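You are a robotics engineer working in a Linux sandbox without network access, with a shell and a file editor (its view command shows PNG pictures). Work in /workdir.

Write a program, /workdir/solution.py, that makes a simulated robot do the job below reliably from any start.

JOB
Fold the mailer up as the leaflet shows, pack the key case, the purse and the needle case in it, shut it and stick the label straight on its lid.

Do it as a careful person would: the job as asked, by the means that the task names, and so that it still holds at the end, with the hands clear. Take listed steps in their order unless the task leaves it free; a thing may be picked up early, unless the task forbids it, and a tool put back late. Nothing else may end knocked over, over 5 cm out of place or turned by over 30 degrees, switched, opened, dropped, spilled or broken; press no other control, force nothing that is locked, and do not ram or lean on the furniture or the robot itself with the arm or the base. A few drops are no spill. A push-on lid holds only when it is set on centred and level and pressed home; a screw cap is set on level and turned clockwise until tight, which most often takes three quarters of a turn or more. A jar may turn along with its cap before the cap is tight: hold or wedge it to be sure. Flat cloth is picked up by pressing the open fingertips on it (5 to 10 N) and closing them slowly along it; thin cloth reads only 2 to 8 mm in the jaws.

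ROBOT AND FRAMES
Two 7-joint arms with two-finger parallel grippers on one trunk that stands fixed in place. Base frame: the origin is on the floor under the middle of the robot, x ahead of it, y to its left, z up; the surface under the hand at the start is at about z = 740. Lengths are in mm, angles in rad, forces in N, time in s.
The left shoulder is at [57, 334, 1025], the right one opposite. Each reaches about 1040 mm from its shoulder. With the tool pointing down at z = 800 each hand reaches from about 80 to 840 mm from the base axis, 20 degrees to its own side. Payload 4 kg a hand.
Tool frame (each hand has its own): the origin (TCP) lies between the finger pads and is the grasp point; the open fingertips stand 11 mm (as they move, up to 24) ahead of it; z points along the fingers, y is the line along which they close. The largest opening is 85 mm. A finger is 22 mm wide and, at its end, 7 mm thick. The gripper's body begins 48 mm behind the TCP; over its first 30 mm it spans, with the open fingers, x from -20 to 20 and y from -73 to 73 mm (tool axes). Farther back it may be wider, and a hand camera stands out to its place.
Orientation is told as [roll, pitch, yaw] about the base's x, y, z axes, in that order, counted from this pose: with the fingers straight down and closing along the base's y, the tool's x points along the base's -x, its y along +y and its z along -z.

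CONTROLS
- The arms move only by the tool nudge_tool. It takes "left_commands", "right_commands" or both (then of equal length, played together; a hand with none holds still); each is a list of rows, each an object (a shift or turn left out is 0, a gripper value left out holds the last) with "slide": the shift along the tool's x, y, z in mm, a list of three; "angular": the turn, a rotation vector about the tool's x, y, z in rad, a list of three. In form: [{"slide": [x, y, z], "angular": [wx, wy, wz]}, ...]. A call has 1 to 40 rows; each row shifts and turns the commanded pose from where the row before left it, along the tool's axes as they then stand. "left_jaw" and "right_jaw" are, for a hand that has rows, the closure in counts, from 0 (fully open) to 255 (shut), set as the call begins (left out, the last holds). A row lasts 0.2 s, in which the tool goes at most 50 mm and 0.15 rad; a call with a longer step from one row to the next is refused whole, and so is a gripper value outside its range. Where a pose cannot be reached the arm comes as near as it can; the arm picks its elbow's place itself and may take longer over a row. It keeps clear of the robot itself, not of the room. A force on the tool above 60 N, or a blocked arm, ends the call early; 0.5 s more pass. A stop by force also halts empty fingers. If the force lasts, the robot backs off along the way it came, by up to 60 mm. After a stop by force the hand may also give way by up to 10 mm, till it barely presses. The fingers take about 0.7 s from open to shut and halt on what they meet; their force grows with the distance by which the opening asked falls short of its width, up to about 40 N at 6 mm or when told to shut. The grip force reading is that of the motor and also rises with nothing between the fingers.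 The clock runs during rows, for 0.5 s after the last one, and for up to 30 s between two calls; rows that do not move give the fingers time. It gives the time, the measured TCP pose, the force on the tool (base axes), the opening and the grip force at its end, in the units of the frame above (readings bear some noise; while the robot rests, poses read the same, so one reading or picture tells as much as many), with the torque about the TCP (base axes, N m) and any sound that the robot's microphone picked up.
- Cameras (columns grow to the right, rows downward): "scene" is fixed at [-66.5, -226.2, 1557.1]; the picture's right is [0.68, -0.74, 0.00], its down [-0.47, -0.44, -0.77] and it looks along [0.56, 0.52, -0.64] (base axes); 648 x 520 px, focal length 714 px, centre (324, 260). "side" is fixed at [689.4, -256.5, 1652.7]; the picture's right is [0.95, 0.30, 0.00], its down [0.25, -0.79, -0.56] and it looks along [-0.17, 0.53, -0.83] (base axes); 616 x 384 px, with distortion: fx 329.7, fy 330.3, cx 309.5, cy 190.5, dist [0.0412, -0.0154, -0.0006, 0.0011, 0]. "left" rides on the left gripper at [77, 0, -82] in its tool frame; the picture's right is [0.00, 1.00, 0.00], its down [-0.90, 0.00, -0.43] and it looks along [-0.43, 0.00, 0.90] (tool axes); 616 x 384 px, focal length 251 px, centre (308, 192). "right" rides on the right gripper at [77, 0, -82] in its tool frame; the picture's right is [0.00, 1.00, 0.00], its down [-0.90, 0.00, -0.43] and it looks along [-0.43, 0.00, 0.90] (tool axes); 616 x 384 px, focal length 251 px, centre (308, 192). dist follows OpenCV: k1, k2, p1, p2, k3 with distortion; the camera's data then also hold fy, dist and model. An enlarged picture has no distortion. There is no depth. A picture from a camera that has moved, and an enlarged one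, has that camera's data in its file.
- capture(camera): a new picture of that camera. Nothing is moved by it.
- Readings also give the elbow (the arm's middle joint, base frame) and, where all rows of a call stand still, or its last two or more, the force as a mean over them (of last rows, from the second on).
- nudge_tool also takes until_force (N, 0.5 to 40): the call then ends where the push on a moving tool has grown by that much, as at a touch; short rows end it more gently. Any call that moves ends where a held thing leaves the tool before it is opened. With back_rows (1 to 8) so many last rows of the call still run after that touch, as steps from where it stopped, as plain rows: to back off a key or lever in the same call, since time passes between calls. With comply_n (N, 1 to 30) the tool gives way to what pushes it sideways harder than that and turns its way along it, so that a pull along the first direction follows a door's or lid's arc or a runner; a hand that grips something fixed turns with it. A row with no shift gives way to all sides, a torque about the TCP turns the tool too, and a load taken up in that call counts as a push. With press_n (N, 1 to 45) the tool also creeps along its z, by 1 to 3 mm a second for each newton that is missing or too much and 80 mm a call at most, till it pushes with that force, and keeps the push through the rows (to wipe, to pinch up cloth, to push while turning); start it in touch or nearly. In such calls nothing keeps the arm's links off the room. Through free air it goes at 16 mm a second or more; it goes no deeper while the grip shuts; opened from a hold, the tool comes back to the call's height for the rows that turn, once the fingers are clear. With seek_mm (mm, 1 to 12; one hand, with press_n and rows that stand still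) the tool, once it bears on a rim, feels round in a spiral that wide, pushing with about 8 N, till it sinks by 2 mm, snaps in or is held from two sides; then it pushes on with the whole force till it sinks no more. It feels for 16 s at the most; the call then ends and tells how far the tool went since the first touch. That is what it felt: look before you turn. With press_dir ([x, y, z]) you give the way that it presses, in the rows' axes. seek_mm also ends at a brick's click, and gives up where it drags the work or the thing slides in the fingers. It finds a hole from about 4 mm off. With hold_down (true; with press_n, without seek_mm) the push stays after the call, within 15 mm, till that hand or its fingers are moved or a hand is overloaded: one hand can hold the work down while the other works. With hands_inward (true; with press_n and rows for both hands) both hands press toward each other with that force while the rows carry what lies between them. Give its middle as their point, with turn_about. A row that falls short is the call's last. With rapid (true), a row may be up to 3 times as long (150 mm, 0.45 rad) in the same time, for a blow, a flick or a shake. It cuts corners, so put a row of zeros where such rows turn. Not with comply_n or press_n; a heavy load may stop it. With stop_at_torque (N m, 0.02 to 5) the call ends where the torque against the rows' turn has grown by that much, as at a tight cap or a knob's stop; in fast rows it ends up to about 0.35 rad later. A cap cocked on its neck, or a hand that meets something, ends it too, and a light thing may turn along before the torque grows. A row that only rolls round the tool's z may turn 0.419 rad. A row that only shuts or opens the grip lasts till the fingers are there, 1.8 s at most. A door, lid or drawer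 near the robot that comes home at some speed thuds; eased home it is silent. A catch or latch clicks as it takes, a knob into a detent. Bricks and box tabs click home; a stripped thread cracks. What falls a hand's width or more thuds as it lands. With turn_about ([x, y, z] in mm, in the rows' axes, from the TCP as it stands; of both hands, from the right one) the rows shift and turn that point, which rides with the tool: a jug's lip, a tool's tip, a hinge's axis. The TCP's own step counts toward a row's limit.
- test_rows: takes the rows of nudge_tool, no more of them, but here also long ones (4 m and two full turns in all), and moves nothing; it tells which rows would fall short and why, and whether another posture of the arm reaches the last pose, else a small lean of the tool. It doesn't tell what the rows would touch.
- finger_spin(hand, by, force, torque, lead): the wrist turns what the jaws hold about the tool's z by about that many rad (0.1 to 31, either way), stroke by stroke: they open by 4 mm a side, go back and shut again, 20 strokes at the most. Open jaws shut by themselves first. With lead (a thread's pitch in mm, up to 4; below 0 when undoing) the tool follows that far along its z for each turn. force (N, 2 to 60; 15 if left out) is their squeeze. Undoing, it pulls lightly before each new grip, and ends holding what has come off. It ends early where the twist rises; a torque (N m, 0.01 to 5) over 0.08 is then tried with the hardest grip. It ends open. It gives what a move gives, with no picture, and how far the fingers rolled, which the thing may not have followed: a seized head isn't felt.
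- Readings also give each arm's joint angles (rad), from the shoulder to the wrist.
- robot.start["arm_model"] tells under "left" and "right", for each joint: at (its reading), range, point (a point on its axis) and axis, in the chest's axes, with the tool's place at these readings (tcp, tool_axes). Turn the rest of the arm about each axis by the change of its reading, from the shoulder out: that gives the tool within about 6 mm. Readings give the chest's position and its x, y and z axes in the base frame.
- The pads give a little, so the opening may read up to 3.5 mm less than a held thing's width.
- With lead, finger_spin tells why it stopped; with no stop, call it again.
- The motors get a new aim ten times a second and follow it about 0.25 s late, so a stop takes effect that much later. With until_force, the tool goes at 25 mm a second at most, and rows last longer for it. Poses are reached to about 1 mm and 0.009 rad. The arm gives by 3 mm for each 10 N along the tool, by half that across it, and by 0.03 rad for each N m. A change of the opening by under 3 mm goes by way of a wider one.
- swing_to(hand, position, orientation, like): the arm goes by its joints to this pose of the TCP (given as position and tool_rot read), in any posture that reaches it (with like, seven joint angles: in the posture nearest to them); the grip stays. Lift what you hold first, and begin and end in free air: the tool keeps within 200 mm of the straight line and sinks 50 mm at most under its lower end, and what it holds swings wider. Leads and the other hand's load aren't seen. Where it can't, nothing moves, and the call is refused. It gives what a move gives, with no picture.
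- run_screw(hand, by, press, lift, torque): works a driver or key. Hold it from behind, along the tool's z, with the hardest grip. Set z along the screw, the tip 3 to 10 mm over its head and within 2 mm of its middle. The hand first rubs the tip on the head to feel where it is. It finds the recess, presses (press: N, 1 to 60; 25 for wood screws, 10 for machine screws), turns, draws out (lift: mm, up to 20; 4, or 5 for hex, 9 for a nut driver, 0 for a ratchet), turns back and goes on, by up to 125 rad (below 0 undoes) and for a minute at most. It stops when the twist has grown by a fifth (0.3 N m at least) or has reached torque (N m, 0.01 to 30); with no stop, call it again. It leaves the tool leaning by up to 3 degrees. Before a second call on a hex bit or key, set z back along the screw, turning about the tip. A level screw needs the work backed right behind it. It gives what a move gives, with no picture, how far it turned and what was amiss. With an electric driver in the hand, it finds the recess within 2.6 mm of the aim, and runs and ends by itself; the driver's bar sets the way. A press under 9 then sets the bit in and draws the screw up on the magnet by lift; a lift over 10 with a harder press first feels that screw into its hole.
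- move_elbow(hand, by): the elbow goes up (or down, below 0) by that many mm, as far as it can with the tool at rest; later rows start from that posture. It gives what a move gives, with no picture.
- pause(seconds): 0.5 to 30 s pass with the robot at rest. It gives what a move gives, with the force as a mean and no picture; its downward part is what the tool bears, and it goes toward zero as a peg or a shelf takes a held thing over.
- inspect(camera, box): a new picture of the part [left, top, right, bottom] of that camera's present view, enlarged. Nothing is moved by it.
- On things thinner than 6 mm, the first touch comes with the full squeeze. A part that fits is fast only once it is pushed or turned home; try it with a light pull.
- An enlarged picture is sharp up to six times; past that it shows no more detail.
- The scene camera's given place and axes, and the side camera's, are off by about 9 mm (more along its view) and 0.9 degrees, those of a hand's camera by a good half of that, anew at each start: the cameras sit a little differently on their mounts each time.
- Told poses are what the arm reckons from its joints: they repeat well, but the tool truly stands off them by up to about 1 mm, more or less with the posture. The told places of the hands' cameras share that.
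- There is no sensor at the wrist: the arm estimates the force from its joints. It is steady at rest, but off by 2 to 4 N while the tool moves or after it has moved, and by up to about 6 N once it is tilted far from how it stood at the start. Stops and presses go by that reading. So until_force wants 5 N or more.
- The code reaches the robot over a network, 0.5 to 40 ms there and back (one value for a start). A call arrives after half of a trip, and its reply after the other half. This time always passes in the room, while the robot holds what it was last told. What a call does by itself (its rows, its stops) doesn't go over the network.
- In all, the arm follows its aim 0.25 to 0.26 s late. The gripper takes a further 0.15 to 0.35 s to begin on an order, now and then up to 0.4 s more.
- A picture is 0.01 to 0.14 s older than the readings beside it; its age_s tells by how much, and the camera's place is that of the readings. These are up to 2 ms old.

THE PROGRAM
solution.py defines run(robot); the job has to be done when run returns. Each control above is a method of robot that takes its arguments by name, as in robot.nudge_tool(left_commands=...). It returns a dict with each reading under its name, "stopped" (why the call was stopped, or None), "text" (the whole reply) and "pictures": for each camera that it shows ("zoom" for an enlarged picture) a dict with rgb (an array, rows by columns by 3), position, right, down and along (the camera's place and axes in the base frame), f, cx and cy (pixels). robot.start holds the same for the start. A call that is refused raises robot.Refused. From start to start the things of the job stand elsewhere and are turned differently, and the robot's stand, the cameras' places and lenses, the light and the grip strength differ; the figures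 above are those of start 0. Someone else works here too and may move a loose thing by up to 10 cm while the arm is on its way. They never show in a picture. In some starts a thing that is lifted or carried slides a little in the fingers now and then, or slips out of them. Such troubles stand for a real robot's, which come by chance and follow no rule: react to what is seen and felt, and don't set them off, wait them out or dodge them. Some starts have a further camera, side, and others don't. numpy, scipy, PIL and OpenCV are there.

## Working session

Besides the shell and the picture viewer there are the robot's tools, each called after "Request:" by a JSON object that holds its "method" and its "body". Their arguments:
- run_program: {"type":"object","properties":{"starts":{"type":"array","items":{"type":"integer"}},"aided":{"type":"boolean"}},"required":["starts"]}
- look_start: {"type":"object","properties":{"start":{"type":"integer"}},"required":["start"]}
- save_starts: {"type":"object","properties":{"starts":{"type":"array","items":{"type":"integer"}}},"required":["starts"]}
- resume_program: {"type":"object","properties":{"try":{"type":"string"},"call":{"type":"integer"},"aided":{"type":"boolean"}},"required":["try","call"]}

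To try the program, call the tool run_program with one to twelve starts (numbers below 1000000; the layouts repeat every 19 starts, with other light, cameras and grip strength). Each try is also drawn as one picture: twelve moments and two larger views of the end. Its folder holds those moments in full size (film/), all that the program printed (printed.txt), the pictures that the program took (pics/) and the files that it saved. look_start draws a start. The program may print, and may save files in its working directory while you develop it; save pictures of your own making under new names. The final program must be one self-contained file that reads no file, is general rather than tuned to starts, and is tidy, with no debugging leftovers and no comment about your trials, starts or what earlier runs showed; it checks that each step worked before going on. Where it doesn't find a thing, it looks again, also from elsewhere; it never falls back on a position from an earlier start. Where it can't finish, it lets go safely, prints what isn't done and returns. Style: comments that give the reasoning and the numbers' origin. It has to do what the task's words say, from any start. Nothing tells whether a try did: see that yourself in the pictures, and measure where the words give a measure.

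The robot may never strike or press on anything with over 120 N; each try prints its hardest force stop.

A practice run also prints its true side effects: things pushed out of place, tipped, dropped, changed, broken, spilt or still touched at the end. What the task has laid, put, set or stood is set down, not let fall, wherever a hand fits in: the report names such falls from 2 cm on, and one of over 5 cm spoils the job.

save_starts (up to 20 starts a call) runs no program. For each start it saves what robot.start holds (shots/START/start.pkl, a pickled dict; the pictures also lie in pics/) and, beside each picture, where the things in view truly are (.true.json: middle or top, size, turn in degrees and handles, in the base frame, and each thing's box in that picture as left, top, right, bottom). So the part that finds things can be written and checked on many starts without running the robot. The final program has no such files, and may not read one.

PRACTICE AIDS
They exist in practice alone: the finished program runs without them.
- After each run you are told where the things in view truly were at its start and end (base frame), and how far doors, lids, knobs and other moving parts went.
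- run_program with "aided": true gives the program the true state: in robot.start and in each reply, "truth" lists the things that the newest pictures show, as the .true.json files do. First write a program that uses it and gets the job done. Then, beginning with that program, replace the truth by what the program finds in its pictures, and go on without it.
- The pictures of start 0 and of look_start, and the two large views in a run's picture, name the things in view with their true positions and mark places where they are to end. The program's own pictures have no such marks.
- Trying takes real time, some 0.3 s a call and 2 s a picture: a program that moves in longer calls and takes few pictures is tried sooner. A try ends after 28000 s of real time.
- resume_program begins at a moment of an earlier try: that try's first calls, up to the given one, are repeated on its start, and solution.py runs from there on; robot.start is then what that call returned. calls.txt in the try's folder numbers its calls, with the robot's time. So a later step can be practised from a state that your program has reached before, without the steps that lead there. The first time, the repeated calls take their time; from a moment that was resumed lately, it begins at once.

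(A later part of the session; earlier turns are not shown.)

```bash
cd /workdir && cat src/a_motion.py
```

```text
"""Folds a mailer from its flat blank, packs three things in it, shuts it and sticks a label on its lid.

The order is the leaflet's: front and back wall, ears, side walls, contents, wings, flap, lid, label.

* The blank is modelled as stiff panels joined by creases. Fitting that model to the pictures of the hand
  cameras gives its place and the angles of its creases; that is how it is found and how each fold is checked.
* Card springs back. A crease that is held for 8 s comes to rest at 0.65 of its fold beyond 12 degrees, and
  friction keeps it anywhere within 8 degrees of that. So every fold goes well past its goal and dwells there.
* The blank slides at a push of about 1 N, so one hand pins it to the table while the other one folds.

Lengths are in mm, angles in degrees and forces in N.
"""
import contextlib
import itertools
import re

import cv2
import numpy as np
from scipy.spatial.transform import Rotation

HANDS = ('left', 'right')
SIDE = {'left': -1, 'right': 1}
OTHER = {'left': 'right', 'right': 'left'}

# From the robot's description and its arm model.
TABLE = 740.0
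SHOULDER = {'left': np.array([60., 327, 1025]), 'right': np.array([60., -327, 1025])}
OPEN = 85       # the largest opening of the jaws
TIP = 24.0      # the shut fingertips stand this far ahead of the TCP
WRIST = 331.0   # and this far ahead of the wrist joint


class Failed(Exception):
    """A step that could not be done."""


def attempts(failure, count=3):
    """Numbers the attempts at a step. A loop over them that is never left early ends in that failure."""
    yield from range(count)
    raise Failed(failure)


# ------------------------------------------------------------------------------------------------ geometry

def sind(a):
    return np.sin(np.radians(a))


def cosd(a):
    return np.cos(np.radians(a))


def vec(*a):
    return np.array(a, float)


def unit(v):
    return np.asarray(v, float) / np.linalg.norm(v)


def dot(a, b):
    return (a * b).sum(-1)


def apart(a, b):
    """The level distance between two points or poses."""
    return np.hypot(a[0] - b[0], a[1] - b[1])


def wrap(a, period=360.0):
    return (a + period / 2) % period - period / 2


def turn(rotvec):
    return cv2.Rodrigues(np.asarray(rotvec, float))[0]


def turn_z(a):
    return turn([0, 0, np.radians(a)])


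def excess(value, limit, scale):
    """A cost that is 0 up to the limit, and 1 at `scale` beyond it."""
    return (np.maximum(0.0, value - limit) / scale) ** 2


# A pose is six numbers: where the shut fingertips are (x, y, z), how far the hand leans from upright toward x
# and toward y, and its spin: the bearing of the tool's x, which is the camera's side. The last three are a "hold".
# Poses are blended number by number, so the wrist always turns the way that is meant.

TOLD_AXES = np.diag([-1., 1, -1])   # the tool's axes where roll, pitch and yaw read 0


def axes_of(pose):
    return turn(np.radians([-pose[4], pose[3], 0])) @ turn_z(pose[5]) @ np.diag([1., -1, -1])


def tcp_of(pose):
    return pose[:3] - TIP * axes_of(pose)[:, 2]


def wrist_of(pose):
    return pose[:3] - WRIST * axes_of(pose)[:, 2]


def pose_from(tcp, axes, near_spin):
    up = -axes[:, 2]
    lean = up[:2] / max(np.hypot(*up[:2]), 1e-9) * np.degrees(np.arccos(np.clip(up[2], -1, 1)))
    x = turn(np.radians([lean[1], -lean[0], 0])) @ axes[:, 0]
    spin = near_spin + wrap(np.degrees(np.arctan2(x[1], x[0])) - near_spin)
    return np.r_[tcp + TIP * axes[:, 2], lean, spin]


def leaning(sideways, forward, spin=90):
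    """The hold of a hand that is tipped toward -y and then toward x, so that its jaws stay square to x."""
    axes = turn([0, np.radians(sideways), 0]) @ turn([np.radians(forward), 0, 0]) @ axes_of(vec(0, 0, 0, 0, 0, spin))
    return pose_from(np.zeros(3), axes, spin)[3:]


def shifted(pose, x, y, z):
    return pose + vec(x, y, z, 0, 0, 0)


def raised(pose, z):
    return shifted(pose, 0, 0, z)


def at_least(pose, z):
    return raised(pose, max(0, z - pose[2]))


def backed(pose, distance):
    """The pose drawn back along the fingers."""
    return shifted(pose, *-distance * axes_of(pose)[:, 2])


def swung(pose, pivot, degrees):
    """The pose turned about a point by a rotation vector."""
    rotation = turn(np.radians(degrees))
    return pose_from(pivot + rotation @ (tcp_of(pose) - pivot), rotation @ axes_of(pose), pose[5])


def stretch(hand, pose):
    """How far the wrist is from the shoulder."""
    return np.linalg.norm(wrist_of(pose) - SHOULDER[hand])


MID_STRETCH = 487   # the links and the elbow's range allow 240 to 734


def stretch_cost(distance):
    return excess(np.abs(distance - MID_STRETCH), 232, 5)   # keeps 15 mm from either limit


def strain(hand, *poses):
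    return sum(stretch_cost(stretch(hand, pose)) for pose in poses)


# Corners of the shut fingers' end in tool axes, counted from the tip: four of the pads, four of their backing.
TIP_CORNERS = np.array([[sx * x, sy * y, z] for x, y, z in ((11, 6.3, 0), (7, 12.5, -6.5))
                        for sx in (-1, 1) for sy in (-1, 1)])


def shortening(opening):
    """How much farther back the fingertips stand than when shut: they swing on an arc, 24 - 11 when wide open."""
    return 13 * (opening / OPEN) ** 2.2


def touching(point, normal, hold, pads_only=False):
    """The pose in which the shut fingers' foremost corner along `normal` lies at `point`.

    Corners that are within half a mm of the foremost share the contact, so the pose doesn't jump as a panel
    turns past a face of the fingers. Level across the normal, the fingers stay centred on the point.
    """
    normal = unit(normal)
    corners = (TIP_CORNERS[:4] if pads_only else TIP_CORNERS) @ axes_of(np.r_[0, 0, 0, hold]).T
    depth = corners @ normal
    weight = np.exp((depth - depth.max()) / 0.5)
    offset = weight @ corners / weight.sum()
    offset += normal * (depth.max() - offset @ normal)
    across = np.cross(normal, [0, 0, 1])
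    if np.linalg.norm(across) > 1e-3:
        offset -= unit(across) * (offset @ unit(across))
    else:
        offset[:2] = 0
    return np.r_[point - offset, hold]


def finger_at(point, opening, hold, toward):
    """The pose that has one open finger's tip at `point`: the one on the side `toward`."""
    axes = axes_of(np.r_[0, 0, 0, hold])
    side = np.sign(axes[:, 1] @ toward)
    return np.r_[point - axes @ vec(0, side * opening / 2, -shortening(opening)), hold]


def tips_above(pose, z):
    """The pose, raised if need be so that no corner of the shut fingertips is below z."""
    return at_least(pose, z - (TIP_CORNERS @ axes_of(pose).T)[:, 2].min())


class Place:
    """A level frame: a point and a turn about the upright."""

    def __init__(self, x, y, yaw, z=TABLE):
        self.centre, self.yaw = vec(x, y, z), float(yaw)

    def way(self, direction):
        return np.asarray(direction, float) @ turn_z(self.yaw).T

    def point(self, points):
        return self.centre + self.way(points)

    def local(self, points):
        return (points - self.centre) @ turn_z(self.yaw)

    def out(self, pose):
        """A pose in this frame, given in the robot's."""
        pose = np.asarray(pose, float)
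        return np.r_[self.point(pose[:3]), self.way([*pose[3:5], 0])[:2], pose[5] + self.yaw]

    def into(self, pose):
        """A pose in the robot's frame, given in this one."""
        return np.r_[self.local(pose[:3]), (vec(*pose[3:5], 0) @ turn_z(self.yaw))[:2], pose[5] - self.yaw]


# ------------------------------------------------------------------------------------------------ the arms

# A row of nudge_tool lasts 0.2 s and turns by 0.15 rad at most, a pure roll by 0.419; a call takes 40 rows.
ROW_SECONDS, TURN_RATE, ROLL_RATE, CALL_ROWS = 0.2, 42.0, 115.0, 40


def jaw_counts(opening):
    """The jaws read 85.3 mm at 0 counts and close by 0.336 a count. Told to shut, they squeeze with 40 N."""
    return int(np.clip(round((85.3 - opening) / 0.336), 0, 255)) if opening else 255


class Arms:
    """Both arms: turns lists of poses in the robot's frame into the rows of nudge_tool."""

    def __init__(self, robot):
        self.robot = robot
        self.reading = robot.start
        self.aim = {hand: self.pose(hand, 90.0) for hand in HANDS}   # the commanded poses
        self.ahead = {}                                              # what is left of the last move
        self.elbow_out = dict.fromkeys(HANDS, 0)                     # degrees from upright, where that is wanted
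        self.clicks = 0

    def note(self, reply):
        if 'left_position' in reply:
            self.reading = reply
        self.clicks += reply.get('heard', '').count('click')
        return reply

    def pose(self, hand, near_spin=None):
        axes = Rotation.from_euler('xyz', self.reading[hand + '_tool_rot']).as_matrix() @ TOLD_AXES
        tcp = vec(*self.reading[hand + '_position'])
        return pose_from(tcp, axes, self.aim[hand][5] if near_spin is None else near_spin)

    def force(self, hand):
        return vec(*self.reading[hand + '_contact_force'])

    def width(self, hand):
        return self.reading[hand + '_grip_width']

    def rows(self, paths, speed, spin_rate):
        """Rows for hands that pass their n-th poses together, and the number of the pose that each row heads for."""
        at = {hand: self.aim[hand] for hand in paths}
        rows, legs = {hand: [] for hand in paths}, []
        for leg in range(max(map(len, paths.values()))):
            goal = {hand: path[min(leg, len(path) - 1)] for hand, path in paths.items()}
            seconds = 0.0
            for hand in paths:
                change = np.abs(goal[hand] - at[hand])
                rate = spin_rate or (ROLL_RATE if change[:5].max() < 1e-6 else TURN_RATE)
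                seconds = max(seconds, np.linalg.norm(tcp_of(goal[hand]) - tcp_of(at[hand])) / speed,
                              (np.hypot(*change[3:5]) + change[5]) / rate)
            count = max(1, int(np.ceil(seconds / ROW_SECONDS - 1e-6)))
            for hand in paths:
                steps = np.linspace(at[hand], goal[hand], count + 1)
                for a, b in zip(steps, steps[1:]):
                    to_tool = axes_of(a).T
                    rows[hand].append({'slide': (to_tool @ (tcp_of(b) - tcp_of(a))).tolist(),
                                       'angular': Rotation.from_matrix(to_tool @ axes_of(b)).as_rotvec().tolist()})
            at, legs = goal, legs + [leg] * count
        return rows, legs

    def reaches(self, hand, path):
        """Whether the arm would get to the end of the path."""
        rows = self.rows({hand: path}, speed=400, spin_rate=100)[0][hand]
        short = re.search(r'fall short: ([^(]*)', self.robot.test_rows(**{hand + '_commands': rows})['text'])
        return not short or str(len(rows)) not in re.findall(r'\d+', short[1])

    def play(self, paths, speed, spin_rate, wait, free, options):
        """Sends the rows of a move. Gives why they were stopped, or None, and the poses not yet passed.

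        The elbow drifts by nearly half of what the hand turns, and furniture may stand beside it,
        so a move through free air is cut after each 50 degrees to set the elbow right.
        """
        rows, legs = self.rows(paths, speed, spin_rate)
        turned = np.cumsum([max(np.linalg.norm(row['angular']) for row in pair) for pair in zip(*rows.values())])
        pieces = int(np.degrees(turned[-1]) / 50) + 1 if free else 1
        cuts = sorted({*range(0, len(legs) + wait, CALL_ROWS), len(legs) + wait,
                       *np.searchsorted(turned, turned[-1] * np.arange(1, pieces) / pieces).tolist()})
        for first, last in zip(cuts, cuts[1:]):
            if free and first:
                for hand in paths:
                    self.set_elbow(hand, inward=200)
            commands = {hand + '_commands': (rows[hand] + [{'slide': [0, 0, 0]}] * wait)[first:last] for hand in paths}
            reply = self.note(self.robot.nudge_tool(**commands, **options))
            short = re.search(r'.*short by.*', reply['text'])
            stopped = reply['stopped'] or (short and short[0])
            if stopped:
                row = re.search(r'row (\d+)', stopped)
                leg = legs[min(first + int(row[1]), len(legs)) - 1] if row else legs[-1]
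                return stopped, {hand: path[min(leg, len(path) - 1):] for hand, path in paths.items()}
        return None, {hand: path[-1:] for hand, path in paths.items()}

    def move(self, paths, speed=200.0, spin_rate=None, jaws=None, wait=0, loaded=False, **options):
        """Moves hands along {hand: [poses]}. Gives why the move was stopped, or None.

        `jaws` is {hand: opening}; `wait` adds rows that stand still. The arm is soft, so a hand that bears
        on something (`loaded`) lags behind its aim, and the next move has to go on from the aim.
        """
        options.update({hand + '_jaw': jaw_counts(opening) for hand, opening in (jaws or {}).items()})
        self.ahead = {hand: [np.asarray(pose, float) for pose in path] for hand, path in paths.items()}
        nearest = np.inf
        for _ in range(40):
            count = max(map(len, self.ahead.values()))
            stopped, self.ahead = self.play(self.ahead, speed, spin_rate, wait, not loaded, options)
            miss = 0.0
            for hand, path in self.ahead.items():
                now = self.pose(hand, path[0][5])
                off = np.linalg.norm((now - path[0]) * (1, 1, 1, 2, 2, 2))   # a degree counts as 2 mm
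                self.aim[hand] = now if stopped or 'press_n' in options or (off > 2 and not loaded) else path[0]
                miss = max(miss, off)
            if stopped and 'short by' in stopped:
                # At the edge of its reach the arm keeps heading for a pose while it still gets nearer to it.
                # Poses out there lie in free air, where coming within 25 mm will do.
                if miss < nearest - 3 or max(map(len, self.ahead.values())) < count:
                    nearest = miss
                elif miss > 25:
                    return stopped
                elif count == 1:
                    return None
                else:
                    self.ahead, nearest = {hand: path[1:] or path for hand, path in self.ahead.items()}, np.inf
            elif stopped and 'left the tool' in stopped:
                # Card that merely lay against both fingers counts as held. Real loads are checked by the callers.
                wait //= 2
            else:
                break
        return stopped

    def go(self, paths, **options):
        """A move that has to get through."""
        stopped = self.move(paths, **options)
        if stopped:
            raise Failed(f'a move was stopped ({stopped})')

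    def press(self, hand, newtons, path=None, wait=3, **options):
        """Pushes straight down, where the hand is or along a path."""
        down = axes_of(self.aim[hand]).T @ vec(0, 0, -1)
        self.move({hand: path or [self.aim[hand]]}, wait=wait, press_n=newtons, press_dir=down.tolist(), **options)

    def wait(self, seconds):
        self.note(self.robot.pause(seconds=seconds))

    def set_elbow(self, hand, inward=70):
        """The elbow drifts sideways as the wrist turns and stays there, where it may bar the other arm.

        This takes it back up, or, if `elbow_out` is set and it has drifted outward, down to that angle.
        """
        line = unit(wrist_of(self.pose(hand)) - SHOULDER[hand])
        outward = SIDE[hand] * unit(np.cross(line, [0, 0, 1]))
        upward = SIDE[hand] * np.cross(outward, line)
        out, up = np.array([outward, upward]) @ (self.reading[hand + '_elbow'] - SHOULDER[hand])
        if self.elbow_out[hand] and out > 30:
            by = (np.hypot(out, up) * cosd(self.elbow_out[hand]) - up) * upward[2]
        else:
            by = 0 if -inward < out < 70 else 300   # 300 is more than it can rise
        if abs(by) > 25:
            self.note(self.robot.move_elbow(hand=hand, by=float(by)))

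    def unflip(self, hand):
        """A wrist that has gone through its straight position soon meets a joint's limit; this turns it back.

        It is done high up and with the hand nearly along the forearm, where the swing hardly moves the fingers.
        """
        joints, here = self.reading[hand + '_joint angles'], self.aim[hand]
        if joints[5] > 0 and abs(joints[4]) < 1.5:
            return
        bearing = {'left': 20, 'right': 35}[hand]
        ahead = vec(cosd(bearing), sind(bearing))
        high, over = np.r_[SHOULDER[hand][:2] + 630 * ahead, TABLE + 445, -55 * ahead], at_least(here, TABLE + 300)
        posture = [SIDE[hand] * float(np.radians(bearing)), 0.2, 0, 1.6, 0, 0.4, 0]   # elbow up, wrist bent down
        self.move({hand: [over, np.r_[high, here[5]]]}, speed=240)
        for attempt in attempts(f'the {hand} wrist could not be turned back', 6):
            # swing_to may find no way to one pose and yet find one to its neighbour.
            goal = raised(np.r_[high, bearing + (0, 30, -30)[attempt % 3]], 15 * attempt)
            angles = Rotation.from_matrix(axes_of(goal) @ TOLD_AXES).as_euler('xyz')
            with contextlib.suppress(self.robot.Refused):
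                self.note(self.robot.swing_to(hand=hand, position=tcp_of(goal).tolist(),
                                              orientation=angles.tolist(), like=posture))
                break
        self.aim[hand] = self.pose(hand, goal[5])
        self.go({hand: [np.r_[over[:5], goal[5]]]}, speed=240)
```

```bash
cd /workdir && cat src/b_model.py src/d_poses.py; sed -n 1,260p src/c_vision.py
```

```text
# ------------------------------------------------------------------------------------------------ the things

def rectangle(u0, u1, v0, v1):
    return [(u0, v0), (u1, v0), (u1, v1), (u0, v1)]


def both_sides(points):
    return points + [(-u, v) for u, v in points[::-1]]


# The sizes below are measured on the things themselves; where they lie is always taken from pictures.
# Length, width and height of what is to be packed, the longest first, since they are stacked.
ITEMS = {'key case': (95, 48, 17), 'purse': (76, 52, 18), 'needle case': (70, 40, 16)}
# The 92 mm label lies on top of its feeder and juts out by 23 mm. Outlines count from the label's middle.
LABEL, LABEL_HEIGHT = rectangle(-46, 46, -46, 46), 75.0
FEEDER, FEEDER_ROOM = rectangle(-60, 60, -23, 96), rectangle(-80, 80, -60, 116)


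def item_outline(name, margin=0):
    u, v = vec(*ITEMS[name][:2]) / 2 + margin
    return rectangle(-u, u, -v, v)


# The flat blank: u runs to the right and v toward the lid, from the middle of the bottom.
# For each panel: the panel it hangs on, a point of its crease, the way it points, and its outline.
CARD = 3.0   # the board's thickness; its creases lie at half of that
PANELS = {
    'bottom': (None, None, None, both_sides([(98.2, -61.4), (98.2, 61.4)])),
    'front': ('bottom', (0, -61.4), (0, -1), both_sides(
        [(0.1, -119.5), (7.8, -122.7), (11, -130.5), (95, -130.5), (95, -61.4)])),
    'back': ('bottom', (0, 61.4), (0, 1), both_sides([(95, 61.4), (95, 130.2)])),
    'lid': ('back', (0, 130.2), (0, 1), both_sides([(87, 130.2), (87, 249.6)])),
    'flap': ('lid', (0, 249.6), (0, 1), both_sides(
        [(82.5, 249.6), (82.5, 289), (79.5, 300), (71.5, 308.5), (60, 311.5)])),
}
# These come in pairs and are given for the right side. Outer wall, top and inner wall make up a side's "strip".
EAR = [(95, 65), (148.5, 65), (152.5, 69), (152.5, 113.5), (127.5, 127), (95, 128.3)]
SIDE_PANELS = {
    'outer': ('bottom', 98.2, [(98.2, -63.5), (167.3, -63.5), (167.3, 63.5), (98.2, 63.5)]),
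    'top': ('outer', 167.3, [(167.3, -59.5), (174.1, -59.5), (174.1, 59.5), (167.3, 59.5)]),
    'inner': ('top', 174.1, [(174.1, -59.5), (242, -56.5), (242, -44), (245, -44), (245, -22), (242, -22),
                             (242, 22), (245, 22), (245, 44), (242, 44), (242, 56.5), (174.1, 59.5)]),
    'front ear': ('front', 95, [(u, -v) for u, v in EAR[::-1]]),
    'back ear': ('back', 95, EAR),
    'wing': ('lid', 87, [(87, 132), (103, 136), (125, 151), (140, 167), (149, 184), (149, 224), (87, 246)]),
}
PANELS.update({
    f'{side} {name}': (parent if parent in PANELS else f'{side} {parent}', (s * crease, 0), (s, 0),
                       [(s * u, v) for u, v in outline][::s])
    for side, s in SIDE.items() for name, (parent, crease, outline) in SIDE_PANELS.items()})
BLANK = [panel[3] for panel in PANELS.values()]

# The lines of that drawing by which the hands are placed.
SIDE_CREASE, EAR_CREASE, WING_CREASE = (SIDE_PANELS[name][1] for name in ('outer', 'back ear', 'wing'))
END_CREASE, LID_CREASE, FLAP_CREASE = (PANELS[name][1][1] for name in ('back', 'lid', 'flap'))
FRONT_EDGE, FLAP_EDGE, STRIP_EDGE = -130.5, 311.5, 242.0
END = {'front': -1, 'back': 1}


def panel_frames(angles):
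    """For each panel, the turn and shift that take its flat outline to its folded place."""
    frames = {'bottom': (np.eye(3), vec(0, 0, CARD / 2))}
    for name, (parent, point, way, _) in PANELS.items():
        if parent:
            fold = turn(np.radians(angles.get(name, 0.0)) * vec(way[1], -way[0], 0))
            axes, shift = frames[parent]
            point = vec(*point, 0)
            frames[name] = axes @ fold, shift + axes @ (point - fold @ point)
    return frames


def along_outline(outline, spacing):
    """Points along an anticlockwise outline, and the outward direction at each."""
    corners = np.array([(u, v, 0) for u, v in outline], float)
    points, outward = [], []
    for a, b in zip(corners, np.roll(corners, -1, 0)):
        count = int(round(np.linalg.norm(b - a) / spacing))
        points += [a + (b - a) * (i + 0.5) / count for i in range(count)]
        outward += [np.cross(unit(b - a), [0, 0, 1])] * count
    return np.array(points), np.array(outward)


def flat_map():
    """The number of the panel at each mm of the flat blank, -1 beside it; the middle is at 320, 320."""
    numbers = np.full((640, 640), -1, np.int16)
    for k, outline in enumerate(BLANK):
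        cv2.fillPoly(numbers, [np.int32((np.array(outline) + 320) * 16)], k, shift=4)
    return numbers


FLAT_MAP = flat_map()
RIMS = [along_outline(outline, 6) for outline in BLANK]
RIM_PANEL = np.concatenate([np.full(len(points), k) for k, (points, _) in enumerate(RIMS)])
RIM_POINTS, RIM_OUTWARD = (np.vstack(part) for part in zip(*RIMS))


class Mailer(Place):
    """Where the mailer is believed to lie and how far each crease is folded."""

    def __init__(self, x, y, yaw):
        super().__init__(x, y, yaw)
        self.angles = {name: 0.0 for name in PANELS if name != 'bottom'}

    def changed(self, x=0, y=0, yaw=0, **angles):
        """A copy that is shifted and turned by so much, and has these creases set."""
        other = Mailer(self.centre[0] + x, self.centre[1] + y, self.yaw + yaw)
        other.angles = {**self.angles, **angles}
        return other

    def become(self, other):
        self.centre, self.yaw, self.angles = other.centre, other.yaw, other.angles

    def tilt(self):
        """How far the lid leans from upright toward the front; 90 is shut."""
        return self.angles['back'] + self.angles['lid'] - 90

    def frames(self):
        axes, shifts = (np.array(part) for part in zip(*panel_frames(self.angles).values()))
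        return turn_z(self.yaw) @ axes, self.point(shifts)

    def rim(self):
        """Points along the panels' edges and creases, in the robot's frame."""
        axes, shifts = self.frames()
        return np.einsum('nij,nj->ni', axes[RIM_PANEL], RIM_POINTS) + shifts[RIM_PANEL]

    def first_met(self, eye, points):
        """The number of the first panel on the sight line through each point, -1 for none."""
        nearest, met = np.full(len(points), np.inf), np.full(len(points), -1)
        for k, (axes, shift) in enumerate(zip(*self.frames())):
            origin, rays = (eye - shift) @ axes, (points - eye) @ axes
            reach = -origin[2] / np.where(rays[:, 2] == 0, 1e-9, rays[:, 2])
            u, v = np.clip(origin[:2] + reach[:, None] * rays[:, :2] + 320.5, 0, 639).astype(int).T
            hit = (reach > 0) & (reach < nearest) & (FLAT_MAP[v, u] == k)
            nearest[hit], met[hit] = reach[hit], k
        return met

    def seen_edges(self, eye):
        """The rim points that show as edges from `eye`.

        Gives their numbers, the shift from the middle of the board to its outline, the direction across each
        edge, and whether more card lies behind it. Left out are hidden edges, those that are seen nearly end on,
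        and those before card that lies within 20 degrees of their own panel and so is shaded alike.
        """
        axes, points = self.frames()[0], self.rim()
        normal, outward = axes[RIM_PANEL, :, 2], np.einsum('nij,nj->ni', axes[RIM_PANEL], RIM_OUTWARD)
        across = np.cross(points - eye, np.cross(normal, outward))
        size = np.linalg.norm(across, axis=1)
        across *= (np.where(dot(across, outward) < 0, -1, 1) / size)[:, None]
        distance = np.linalg.norm(points - eye, axis=1)
        behind = self.first_met(eye, points + across * (2.5 + 0.01 * distance)[:, None])   # 2.5 mm and 2.5 pixels out
        alike = (behind >= 0) & (np.abs(dot(axes[behind, :, 2], normal)) > cosd(20))
        shown = (self.first_met(eye, points - 2 * outward) == RIM_PANEL) & ~alike & (size > 0.4 * distance)
        shift = normal * (np.sign(dot(normal, across)) * CARD / 2)[:, None]
        return np.flatnonzero(shown), shift[shown], across[shown], behind[shown] >= 0


# ------------------------------------------------------------------------------------------------ poses for folding

# These are in the mailer's frame: x is u, y is v, and z counts from the table. `s` is -1 on the left, 1 on the right.

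def on_panel(angles, name, u, v):
    """A point of a panel's outer face, and the way into the box from it."""
    axes, shift = panel_frames(angles)[name]
    return axes @ vec(u, v, -CARD / 2) + shift, axes[:, 2]


# Inside corners of the blank: between the ears and the strips, and beside the flap.
# A fingertip in each of two opposite ones holds it as in a cage, without squeezing it edge to edge.
CAGES = [{hand: (s * 152.5, -63.5), OTHER[hand]: (-s * u, v)}
         for u, v in ((152.5, 63.5), (82.5, FLAP_CREASE)) for s in (1, -1) for hand in HANDS]


def in_corner(corner, spin, play, z):
    half = np.abs(turn_z(spin)[:2, :2]) @ TIP_CORNERS[3, :2]
    return np.r_[corner + np.sign(corner) * (half + play), z, 0, 0, spin]


def round_side_crease(s, radius, angle):
    return vec(s * (SIDE_CREASE + radius * cosd(angle)), 0, CARD / 2 + radius * sind(angle))


HOOK = 70   # with this opening the upper finger passes over the strip


def hook_path(s, *steps):
    """The lower finger of a hand that leans out by 45 degrees, as a hook under a strip, at (radius, angle) each."""
    return [finger_at(round_side_crease(s, *step), HOOK, leaning(s * 45, 0), (s, 0, 0)) for step in steps]


def roll_pose(s, curl, opening):
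    """The inner finger bears on the inner wall, curled so far past upright; the outer one backs the outer wall.

    The 6.8 mm top, on the 70.6 mm high outer wall, takes half of the curl. The hand comes upright as the wall
    goes down, and the fingertips stay 33 mm over the table, where the palm is still clear of the fold.
    """
    lean = np.interp(curl, (45, 90, 120, 155), (50, 30, 15, 0))
    crease = vec(SIDE_CREASE - 6.8 * sind(curl / 2), 70.6 + 6.8 * cosd(curl / 2))
    face = crease + CARD / 2 * vec(cosd(curl), sind(curl))
    u = SIDE_CREASE + 2 - opening * cosd(lean)
    z = face[1] + (face[0] - u) * cosd(curl) / sind(curl) if curl < 160 else 0
    hold = leaning(s * lean, np.interp(lean, (30, 50), (20, 8)))
    return finger_at(vec(s * u, 0, max(z, 33)), opening, hold, (-s, 0, 0))


def lid_angles(back, tilt, **more):
    """The creases with the lid tilted so far from upright toward the front."""
    return {'back': back, 'lid': 90 - back + tilt, **more}


def wing_pose(side, back, tilt, fold):
    """Pinching a wing over its upper edge, 42 mm from its crease and about 20 deep, with the camera inward."""
    s, name = SIDE[side], side + ' wing'
    axes, shift = panel_frames(lid_angles(back, tilt, **{name: fold}))[name]
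    x, z = axes @ vec(-s, 0, 0), axes @ vec(0, -1, 0)
    tip = axes @ vec(s * (WING_CREASE + 42), LID_CREASE + 84, 0) + shift
    return pose_from(tip - TIP * z, np.stack([x, np.cross(z, x), z], 1), 90)


SPAN = 62     # the opening with which one finger bears on the flap and the other on the lid
TUCK_U = -15  # left of the thumb notch and away from the right hand


def tuck_pose(back, tilt, fold):
    """The front finger on the flap. The hand leans forward as far as keeps the rear finger just on the lid.

    As the flap sinks behind the front wall, the finger slides up from 48 to 31 mm below the crease to stay over it.
    """
    reach = np.interp(tilt + fold, (125, 162, 178), (48, 43, 31))
    point, _ = on_panel(lid_angles(back, tilt, flap=fold), 'flap', TUCK_U, FLAP_CREASE + reach)
    rise = (reach + CARD / 2 * np.tan(np.radians(fold / 2))) * sind(fold)
    lean = max(0.0, np.degrees(np.arcsin(rise / SPAN)) + tilt - 90)
    # Till the flap is level it meets the finger's outer edge, 6.5 mm from the inner one.
    point = point + vec(0, np.interp(tilt + fold, (80, 100), (6.5, 0)), 0)
    return finger_at(point, SPAN, (0, -lean, 180), (0, -1, 0))


def lid_pose(back, tilt, reach, lean):
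    """The rear finger on the lid, so far from its crease."""
    point, _ = on_panel(lid_angles(back, tilt), 'lid', TUCK_U, LID_CREASE + reach)
    return finger_at(point, SPAN, (0, -lean, 180), (0, 1, 0))


# ------------------------------------------------------------------------------------------------ poses for taking

PITCH = 20.0    # the hand comes down to the label at this angle, to pass over what stands before the feeder
BEND = -15.3    # the label bends a third of the way in from its front edge
PINCH = vec(-32.5, -33, 0.8)   # the fingertips, 13 mm in from its left and its front edge


def label_pose(roll, askew):
    """In the label's frame: the level hand, `askew` to its side, with the left front corner bent up by `roll`.

    It only peels from the corner, so the 22 mm pads keep within the left third, also when they come askew.
    """
    axes = turn_z(askew) @ turn([np.radians(-2), 0, 0]) @ np.array([[-1., 0, 0], [0, 0, 1], [0, 1, 0]]).T
    tip = PINCH - (0.3 * max(askew, 0), 0, 0)
    return swung(pose_from(tip - TIP * axes[:, 2], axes, 180), vec(0, BEND, 0.5), (-roll, 0, 0))


LEAN = 25   # an item is taken with the hand leaning along it, so that in the box the wrist is clear of the upright lid


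def astride(point, spin, lean):
    """The pose for taking an item across its width, with the hand leaning away from the camera's side."""
    return vec(*point[:2], TABLE + 2, -lean * cosd(spin), -lean * sind(spin), spin)


def grips(item, lean):
    """The two ways round for the left hand to take an item, the easier first.

    The wrist is most at ease half stretched, and the last joint can't turn the camera past the arm's own base.
    """
    x, y, _ = SHOULDER['left'] - item.centre
    outward = np.degrees(np.arctan2(y, x)) % 360 - 180

    def effort(pose):
        return (abs(stretch('left', pose) - MID_STRETCH) + 100 * strain('left', pose, raised(pose, 100))
                + 8 * max(0, abs(pose[5] - outward) - 140))
    spins = outward + wrap(item.yaw + vec(0, 180) - outward)
    return sorted((astride(item.centre, spin, lean) for spin in spins), key=effort)


# ------------------------------------------------------------------------------------------------ pictures

# A hand's camera in tool axes, as described: its place, and its right, down and viewing directions as columns.
CAMERA_AT, CAMERA_AXES = vec(77, 0, -82), np.array([[0, -0.903, -0.43], [1, 0, 0], [0, -0.43, 0.903]])
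# Maps of the table cover all that the arms reach. Their rows go with y, their columns with x.
CELL = 4.0
GRID = np.stack(np.meshgrid(np.arange(120, 1080, CELL), np.arange(-480, 960, CELL)), -1)
FINE = 1.5        # the cell of the maps on which an item is placed for gripping
CLIPPED = 248     # above this a colour channel may be saturated


def grid_round(point, radius, cell):
    steps = np.arange(-radius, radius, cell)
    return np.stack(np.meshgrid(point[0] + steps, point[1] + steps), -1)


def cell_of(grid):
    return grid[0, 1, 0] - grid[0, 0, 0]


def ramp(value, low, high):
    return np.clip((value - low) / (high - low), 0, 1)


def disc(radius):
    return cv2.getStructuringElement(cv2.MORPH_ELLIPSE, (2 * radius + 1,) * 2)


class Camera:
    """What has been learnt about a hand's camera: how it sits on its mount, and the table's colour in it."""

    def __init__(self):
        self.mount = np.zeros(6)   # shift and turn, in its own axes
        self.table = None


class View:
    """A picture whose colours are lightness, warmth (red over blue) and greenness.

    They are logarithms less the table's, which cancels the light, the camera's cast and most of the shading.
    """

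    def __init__(self, picture, camera, opening):
        self.camera, self.f, self.middle = camera, picture['f'], vec(picture['cx'], picture['cy']) - 0.5
        self.told_place = vec(*picture['position'])
        self.told_axes = np.array([picture[k] for k in ('right', 'down', 'along')], float).T
        red, green, blue = np.moveaxis(np.log(picture['rgb'].astype(np.float32) + 8), -1, 0)   # 8 tames dark grain
        # A bright camera clips the card's red; on card, red lies as far above green as green above blue.
        red = np.where(picture['rgb'][..., 0] > CLIPPED, np.maximum(red, 2 * green - blue), red)
        colours = np.dstack([np.minimum(np.minimum(red, green), blue), red - blue, green - (red + blue) / 2])
        colours = cv2.GaussianBlur(colours, (0, 0), 0.7)
        self.shown = self.beside_fingers(colours.shape[:2], opening)
        if camera.table is None:
            # Table and card fill most of the area before the arms, and the table is the cooler of the two.
            area = (np.abs(GRID - (600, 300)) < (200, 330)).all(-1) & (self.from_above(self.shown, 0) > 0.99)
            sample = self.from_above(colours, 0)[area]
            camera.table = np.median(sample[sample[:, 1] < np.percentile(sample[:, 1], 45)], 0)
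        self.colours = colours - camera.table

    def beside_fingers(self, shape, opening):
        """1 where the hand's own fingers and their links, two prisms a side, are not in the picture."""
        shown, y, z = np.ones(shape, np.uint8), opening / 2, TIP - shortening(opening)
        finger = 11, [(y, z), (y + 13, z), (y + 13, z - 45), (y, z - 45)]
        links = 15, [(y, z - 38), (y + 30, z - 42), (66, -62), (66, -80), (0, -80), (0, -52)]
        for s, (half, outline) in itertools.product((-1, 1), (finger, links)):
            corners = np.array([(x, s * a, b) for x in (-half, half) for a, b in outline])
            pixels = self.pixels(self.told_place + (corners - CAMERA_AT) @ CAMERA_AXES @ self.told_axes.T)
            cv2.fillConvexPoly(shown, cv2.convexHull(np.int32(pixels)), 0)
        # Till the mount is known, its 5 mm of error may shift the fingers by 10 pixels more.
        return np.float32(cv2.erode(shown, disc(6 if self.camera.mount.any() else 16)))

    def eye(self):
        return self.told_place + self.told_axes @ self.camera.mount[:3]

    def pixels(self, points):
        local = (points - self.eye()) @ (self.told_axes @ turn(np.radians(self.camera.mount[3:])))
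        return self.middle + self.f * local[..., :2] / np.maximum(local[..., 2:], 1e-3)

    def sample(self, image, pixels):
        return cv2.remap(np.float32(image), np.float32(np.clip(pixels, -1e4, 1e4)), None, cv2.INTER_LINEAR)

    def from_above(self, image, height, grid=GRID):
        """The image laid out on a level plane so high over the table."""
        return self.sample(image, self.pixels(np.dstack([grid, np.full(grid.shape[:2], TABLE + height)])))

    def across(self, points, across, reach):
        """Colours on short lines across edges, a pixel apart; where they are in sight; and the lines' directions."""
        at = self.pixels(points)
        normal = self.pixels(points + across) - at
        normal /= np.linalg.norm(normal, axis=1, keepdims=True) + 1e-9
        lines = at[:, None] + np.arange(-reach, reach + 1)[:, None] * normal[:, None]
        return self.sample(self.colours, lines), self.sample(self.shown, lines) > 0.99, normal


def is_card(colours):
    # Card is 0.55 warmer than the table; red leather is as warm, but lacks 0.3 of green.
    return ramp(colours[..., 1], 0.18, 0.38) * ramp(colours[..., 2], -0.2, -0.1)


def is_item(name, colours):
    """1 on the red key case, the green purse or the blue needle case: from half way between table and item on."""
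    warm, green = colours[..., 1], colours[..., 2]
    return {'key case': np.minimum(ramp(-green, 0.06, 0.18), ramp(warm, 0.2, 0.4)),
            'purse': ramp(green, 0.1, 0.22),
            'needle case': ramp(-warm, 0.16, 0.32)}[name]


def paper_contrast(colours):
    """Above 0 on white paper, below on the dark feeder. Wood and card, over 0.3 warmer than the table, give 0."""
    return np.clip(colours[..., 0], -0.5, 0.4) * (1 - ramp(colours[..., 1], 0.2, 0.35))


# ------------------------------------------------------------------------------------------------ fitting models

def strongest(response):
    """For each line, the offset of its strongest response, to a part of a pixel, and that response.

    Of two alike, the one nearer to the middle wins.
    """
    reach = response.shape[1] // 2
    rows = np.arange(len(response))
    best = 1 + (response - 0.15 * (np.arange(-reach, reach + 1) / reach) ** 2)[:, 1:-1].argmax(1)
    before, peak, after = (response[rows, best + k] for k in (-1, 0, 1))
    part = np.clip((after - before) / np.maximum(2 * (2 * peak - before - after), 1e-3), -0.5, 0.5)
    return best - reach + part, peak


def settle(numbers, spread, apply, project, match, reaches):
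    """Adjusts a model's numbers till its edges lie on those in the pictures, by robust least squares.

    `spread` is how far off each number may be. apply(numbers) sets the model, and project() gives its points'
    pixels. match(reach) looks so many pixels to either side of the edges; for the points in sight it gives
    their numbers, their edges' normals, how far off the real edges lie, and weights.
    """
    first, spread = np.array(numbers, float), np.asarray(spread, float)
    numbers = first.copy()
    for reach in reaches:
        apply(numbers)
        index, normal, miss, weight = match(reach)
        base, slopes = project()[index], []
        for step in 0.01 * np.eye(len(numbers)):
            apply(numbers + step)
            slopes.append(dot(project()[index] - base, normal) / 0.01)
        slopes, change = np.array(slopes), np.zeros(len(numbers))
        for scale in np.geomspace(reach / 2, 0.7, 6):   # what counts as a stray edge narrows to 0.7 pixels
            weighted = slopes * weight / (1 + ((change @ slopes - miss) / scale) ** 2) ** 2
            change = np.linalg.solve(weighted @ slopes.T + np.diag(spread ** -2.0),
                                     weighted @ miss + (first - numbers) / spread ** 2)
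        numbers += change
    apply(numbers)


def card_edges(mailer, view, reach):
    """How well an edge of card shows at each offset across each of the mailer's edges in sight.

    Against the table card stands out by its warmth, against other card only by its shading.
    """
    index, shift, across, on_card = mailer.seen_edges(view.eye())
    colours, shown, normal = view.across(mailer.rim()[index] + shift, across, reach + 2)
    inside, outside = (colours[:, :-4] + colours[:, 1:-3]) / 2, (colours[:, 3:-1] + colours[:, 4:]) / 2
    shown = shown[:, :-4] & shown[:, 4:]
    light, warm, _ = np.moveaxis(inside - outside, -1, 0)
    step = np.maximum(warm / 0.45, np.where(on_card[:, None], np.abs(light) / 0.35 * is_card(outside), light / 0.9))
    return index, normal, np.tanh(np.maximum(step, 0)) * is_card(colours[:, :-4]) * shown, colours, shown, on_card


def fit_mailer(mailer, views, loose, cameras=(), reaches=(8, 5, 3, 2)):
    """Fits the mailer, and the mounts of any `cameras`. `loose` is {'place' or a crease: how far off it may be}."""
    creases = [name for name in loose if name != 'place']

    def apply(numbers):
        mailer.centre[:2], mailer.yaw = numbers[:2], numbers[2]
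        mailer.angles.update(zip(creases, numbers[3:]))
        for camera, mount in zip(cameras, numbers[3 + len(creases):].reshape(-1, 6)):
            camera.mount = mount.copy()

    def match(reach):
        parts = []
        for k, view in enumerate(views):
            index, normal, response, _, _, on_card = card_edges(mailer, view, reach + 1)
            miss, strength = strongest(response)
            weight = ramp(strength, 0.25, 0.6) * np.where(on_card, 0.3, 1)   # on card it may be a shadow's edge
            parts.append((index + k * len(RIM_PANEL), normal, miss, weight))
        return [np.concatenate(part) for part in zip(*parts)]

    numbers = np.r_[mailer.centre[:2], mailer.yaw, [mailer.angles[name] for name in creases],
                    np.ravel([camera.mount for camera in cameras])]
    # A mount is said to be off by about 5 mm, more along its view, and by half a degree.
    place, mount = loose['place'], [3, 3, 6, 0.4, 0.4, 0.4]
    spread = [place, place, place / 2] + [loose[name] for name in creases] + mount * len(cameras)
    settle(numbers, spread, apply, lambda: np.vstack([view.pixels(mailer.rim()) for view in views]), match, reaches)


def agreement(mailer, views, reach=2):
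    """A score for each edge in sight: up to 1 if it shows, below 0 if it is missing or there is table for card."""
    scores = []
    for view in views:
        _, _, response, colours, shown, on_card = card_edges(mailer, view, reach)
        inside = colours[:, 0]
        missing = is_card(inside) * np.where(on_card, 0.3, 0.5)
        table = (1 - ramp(inside[:, 1], 0.1, 0.25)) * ramp(inside[:, 0], -1.2, -0.8)   # the dark other hand isn't
        scores.append((response.max(1) - missing - table)[shown.all(1)])
    return np.concatenate(scores)


def quality(mailer, views):
    """The mean score: 0.2 to 0.5 for a folded box, about 0.1 for the flat blank, -1 for bare table."""
    scores = agreement(mailer, views)
    return scores.mean() if len(scores) else -1.0


def fit_best(mailer, views, guesses, loose, reach=4):
    """Fits the mailer as it is believed to be and the three guesses that agree best, and keeps the best fit."""
    guesses = [mailer] + guesses
    scores = np.array([np.inf] + [agreement(guess, views, reach).sum() for guess in guesses[1:]])
    rims, fits = np.array([guess.rim()[::10] for guess in guesses]), []
    for _ in range(4):
        k = scores.argmax()
        scores[np.linalg.norm(rims - rims[k], axis=2).max(1) < 8] = -np.inf   # these would end in the same fit
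        fits.append(guesses[k].changed())
        fit_mailer(fits[-1], views, loose, reaches=(2 * reach, 5, 3, 2))
    mailer.become(max(fits, key=lambda fit: agreement(fit, views).sum()))


def fit_crease(mailer, views, name, low, high, loose):
    """Finds how far a crease is folded, anywhere from low to high, while the `loose` parts give a little."""
    guesses = [mailer.changed(**{name: angle}) for angle in np.arange(low, high + 1, 2.0)]
    fit_best(mailer, views, guesses, {**loose, name: 4})
    return mailer.angles[name]


def fit_shifted(mailer, views, loose):
    """Finds a mailer that has slid by up to 21 mm and 12 degrees, or, failing that, been moved by 10 cm and 32."""
    def near(count, step, turns, turn_step):
        return [mailer.changed(step * x, step * y, turn_step * yaw) for yaw in range(-turns, turns + 1)
                for x, y in itertools.product(range(-count, count + 1), repeat=2)]
    fit_best(mailer, views, near(3, 7, 3, 4), loose)
    if quality(mailer, views) < 0.12:
        fit_best(mailer, views, near(6, 16, 4, 8), {**loose, 'place': 10}, reach=9)
        fit_best(mailer, views, near(2, 7, 2, 4), loose)


def fit_lid(mailer, views):
    """Finds how far the lid is down and the flap folded, and whether the wings are in or have sprung out."""
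    loose = {'place': 3, 'lid': 4, 'flap': 4}
    fit_shifted(mailer, views, loose)
    # Inside the walls the wings stand at 87 degrees. Once the lid lifts them out, they rest at 0.65 * (96 - 12).
    states = [(lid, 87.0) for lid in range(24, 93, 4)] + [(lid, 55.0) for lid in range(8, 27, 4)]
    fit_best(mailer, views, [mailer.changed(lid=lid, flap=flap, **{'left wing': wing, 'right wing': wing})
                             for lid, wing in states for flap in range(10, 91, 6)], loose)


def fit_label(place, views, loose=10.0, slack=0.01, droop=0.0):
    """Fits the label's outline to the pictures; gives the share of its edge that shows there.

    `loose` is how far off its place may be, `slack` its height; a held one hangs down by about `droop` degrees.
    """
    rim, outward = along_outline(LABEL, 3)
```

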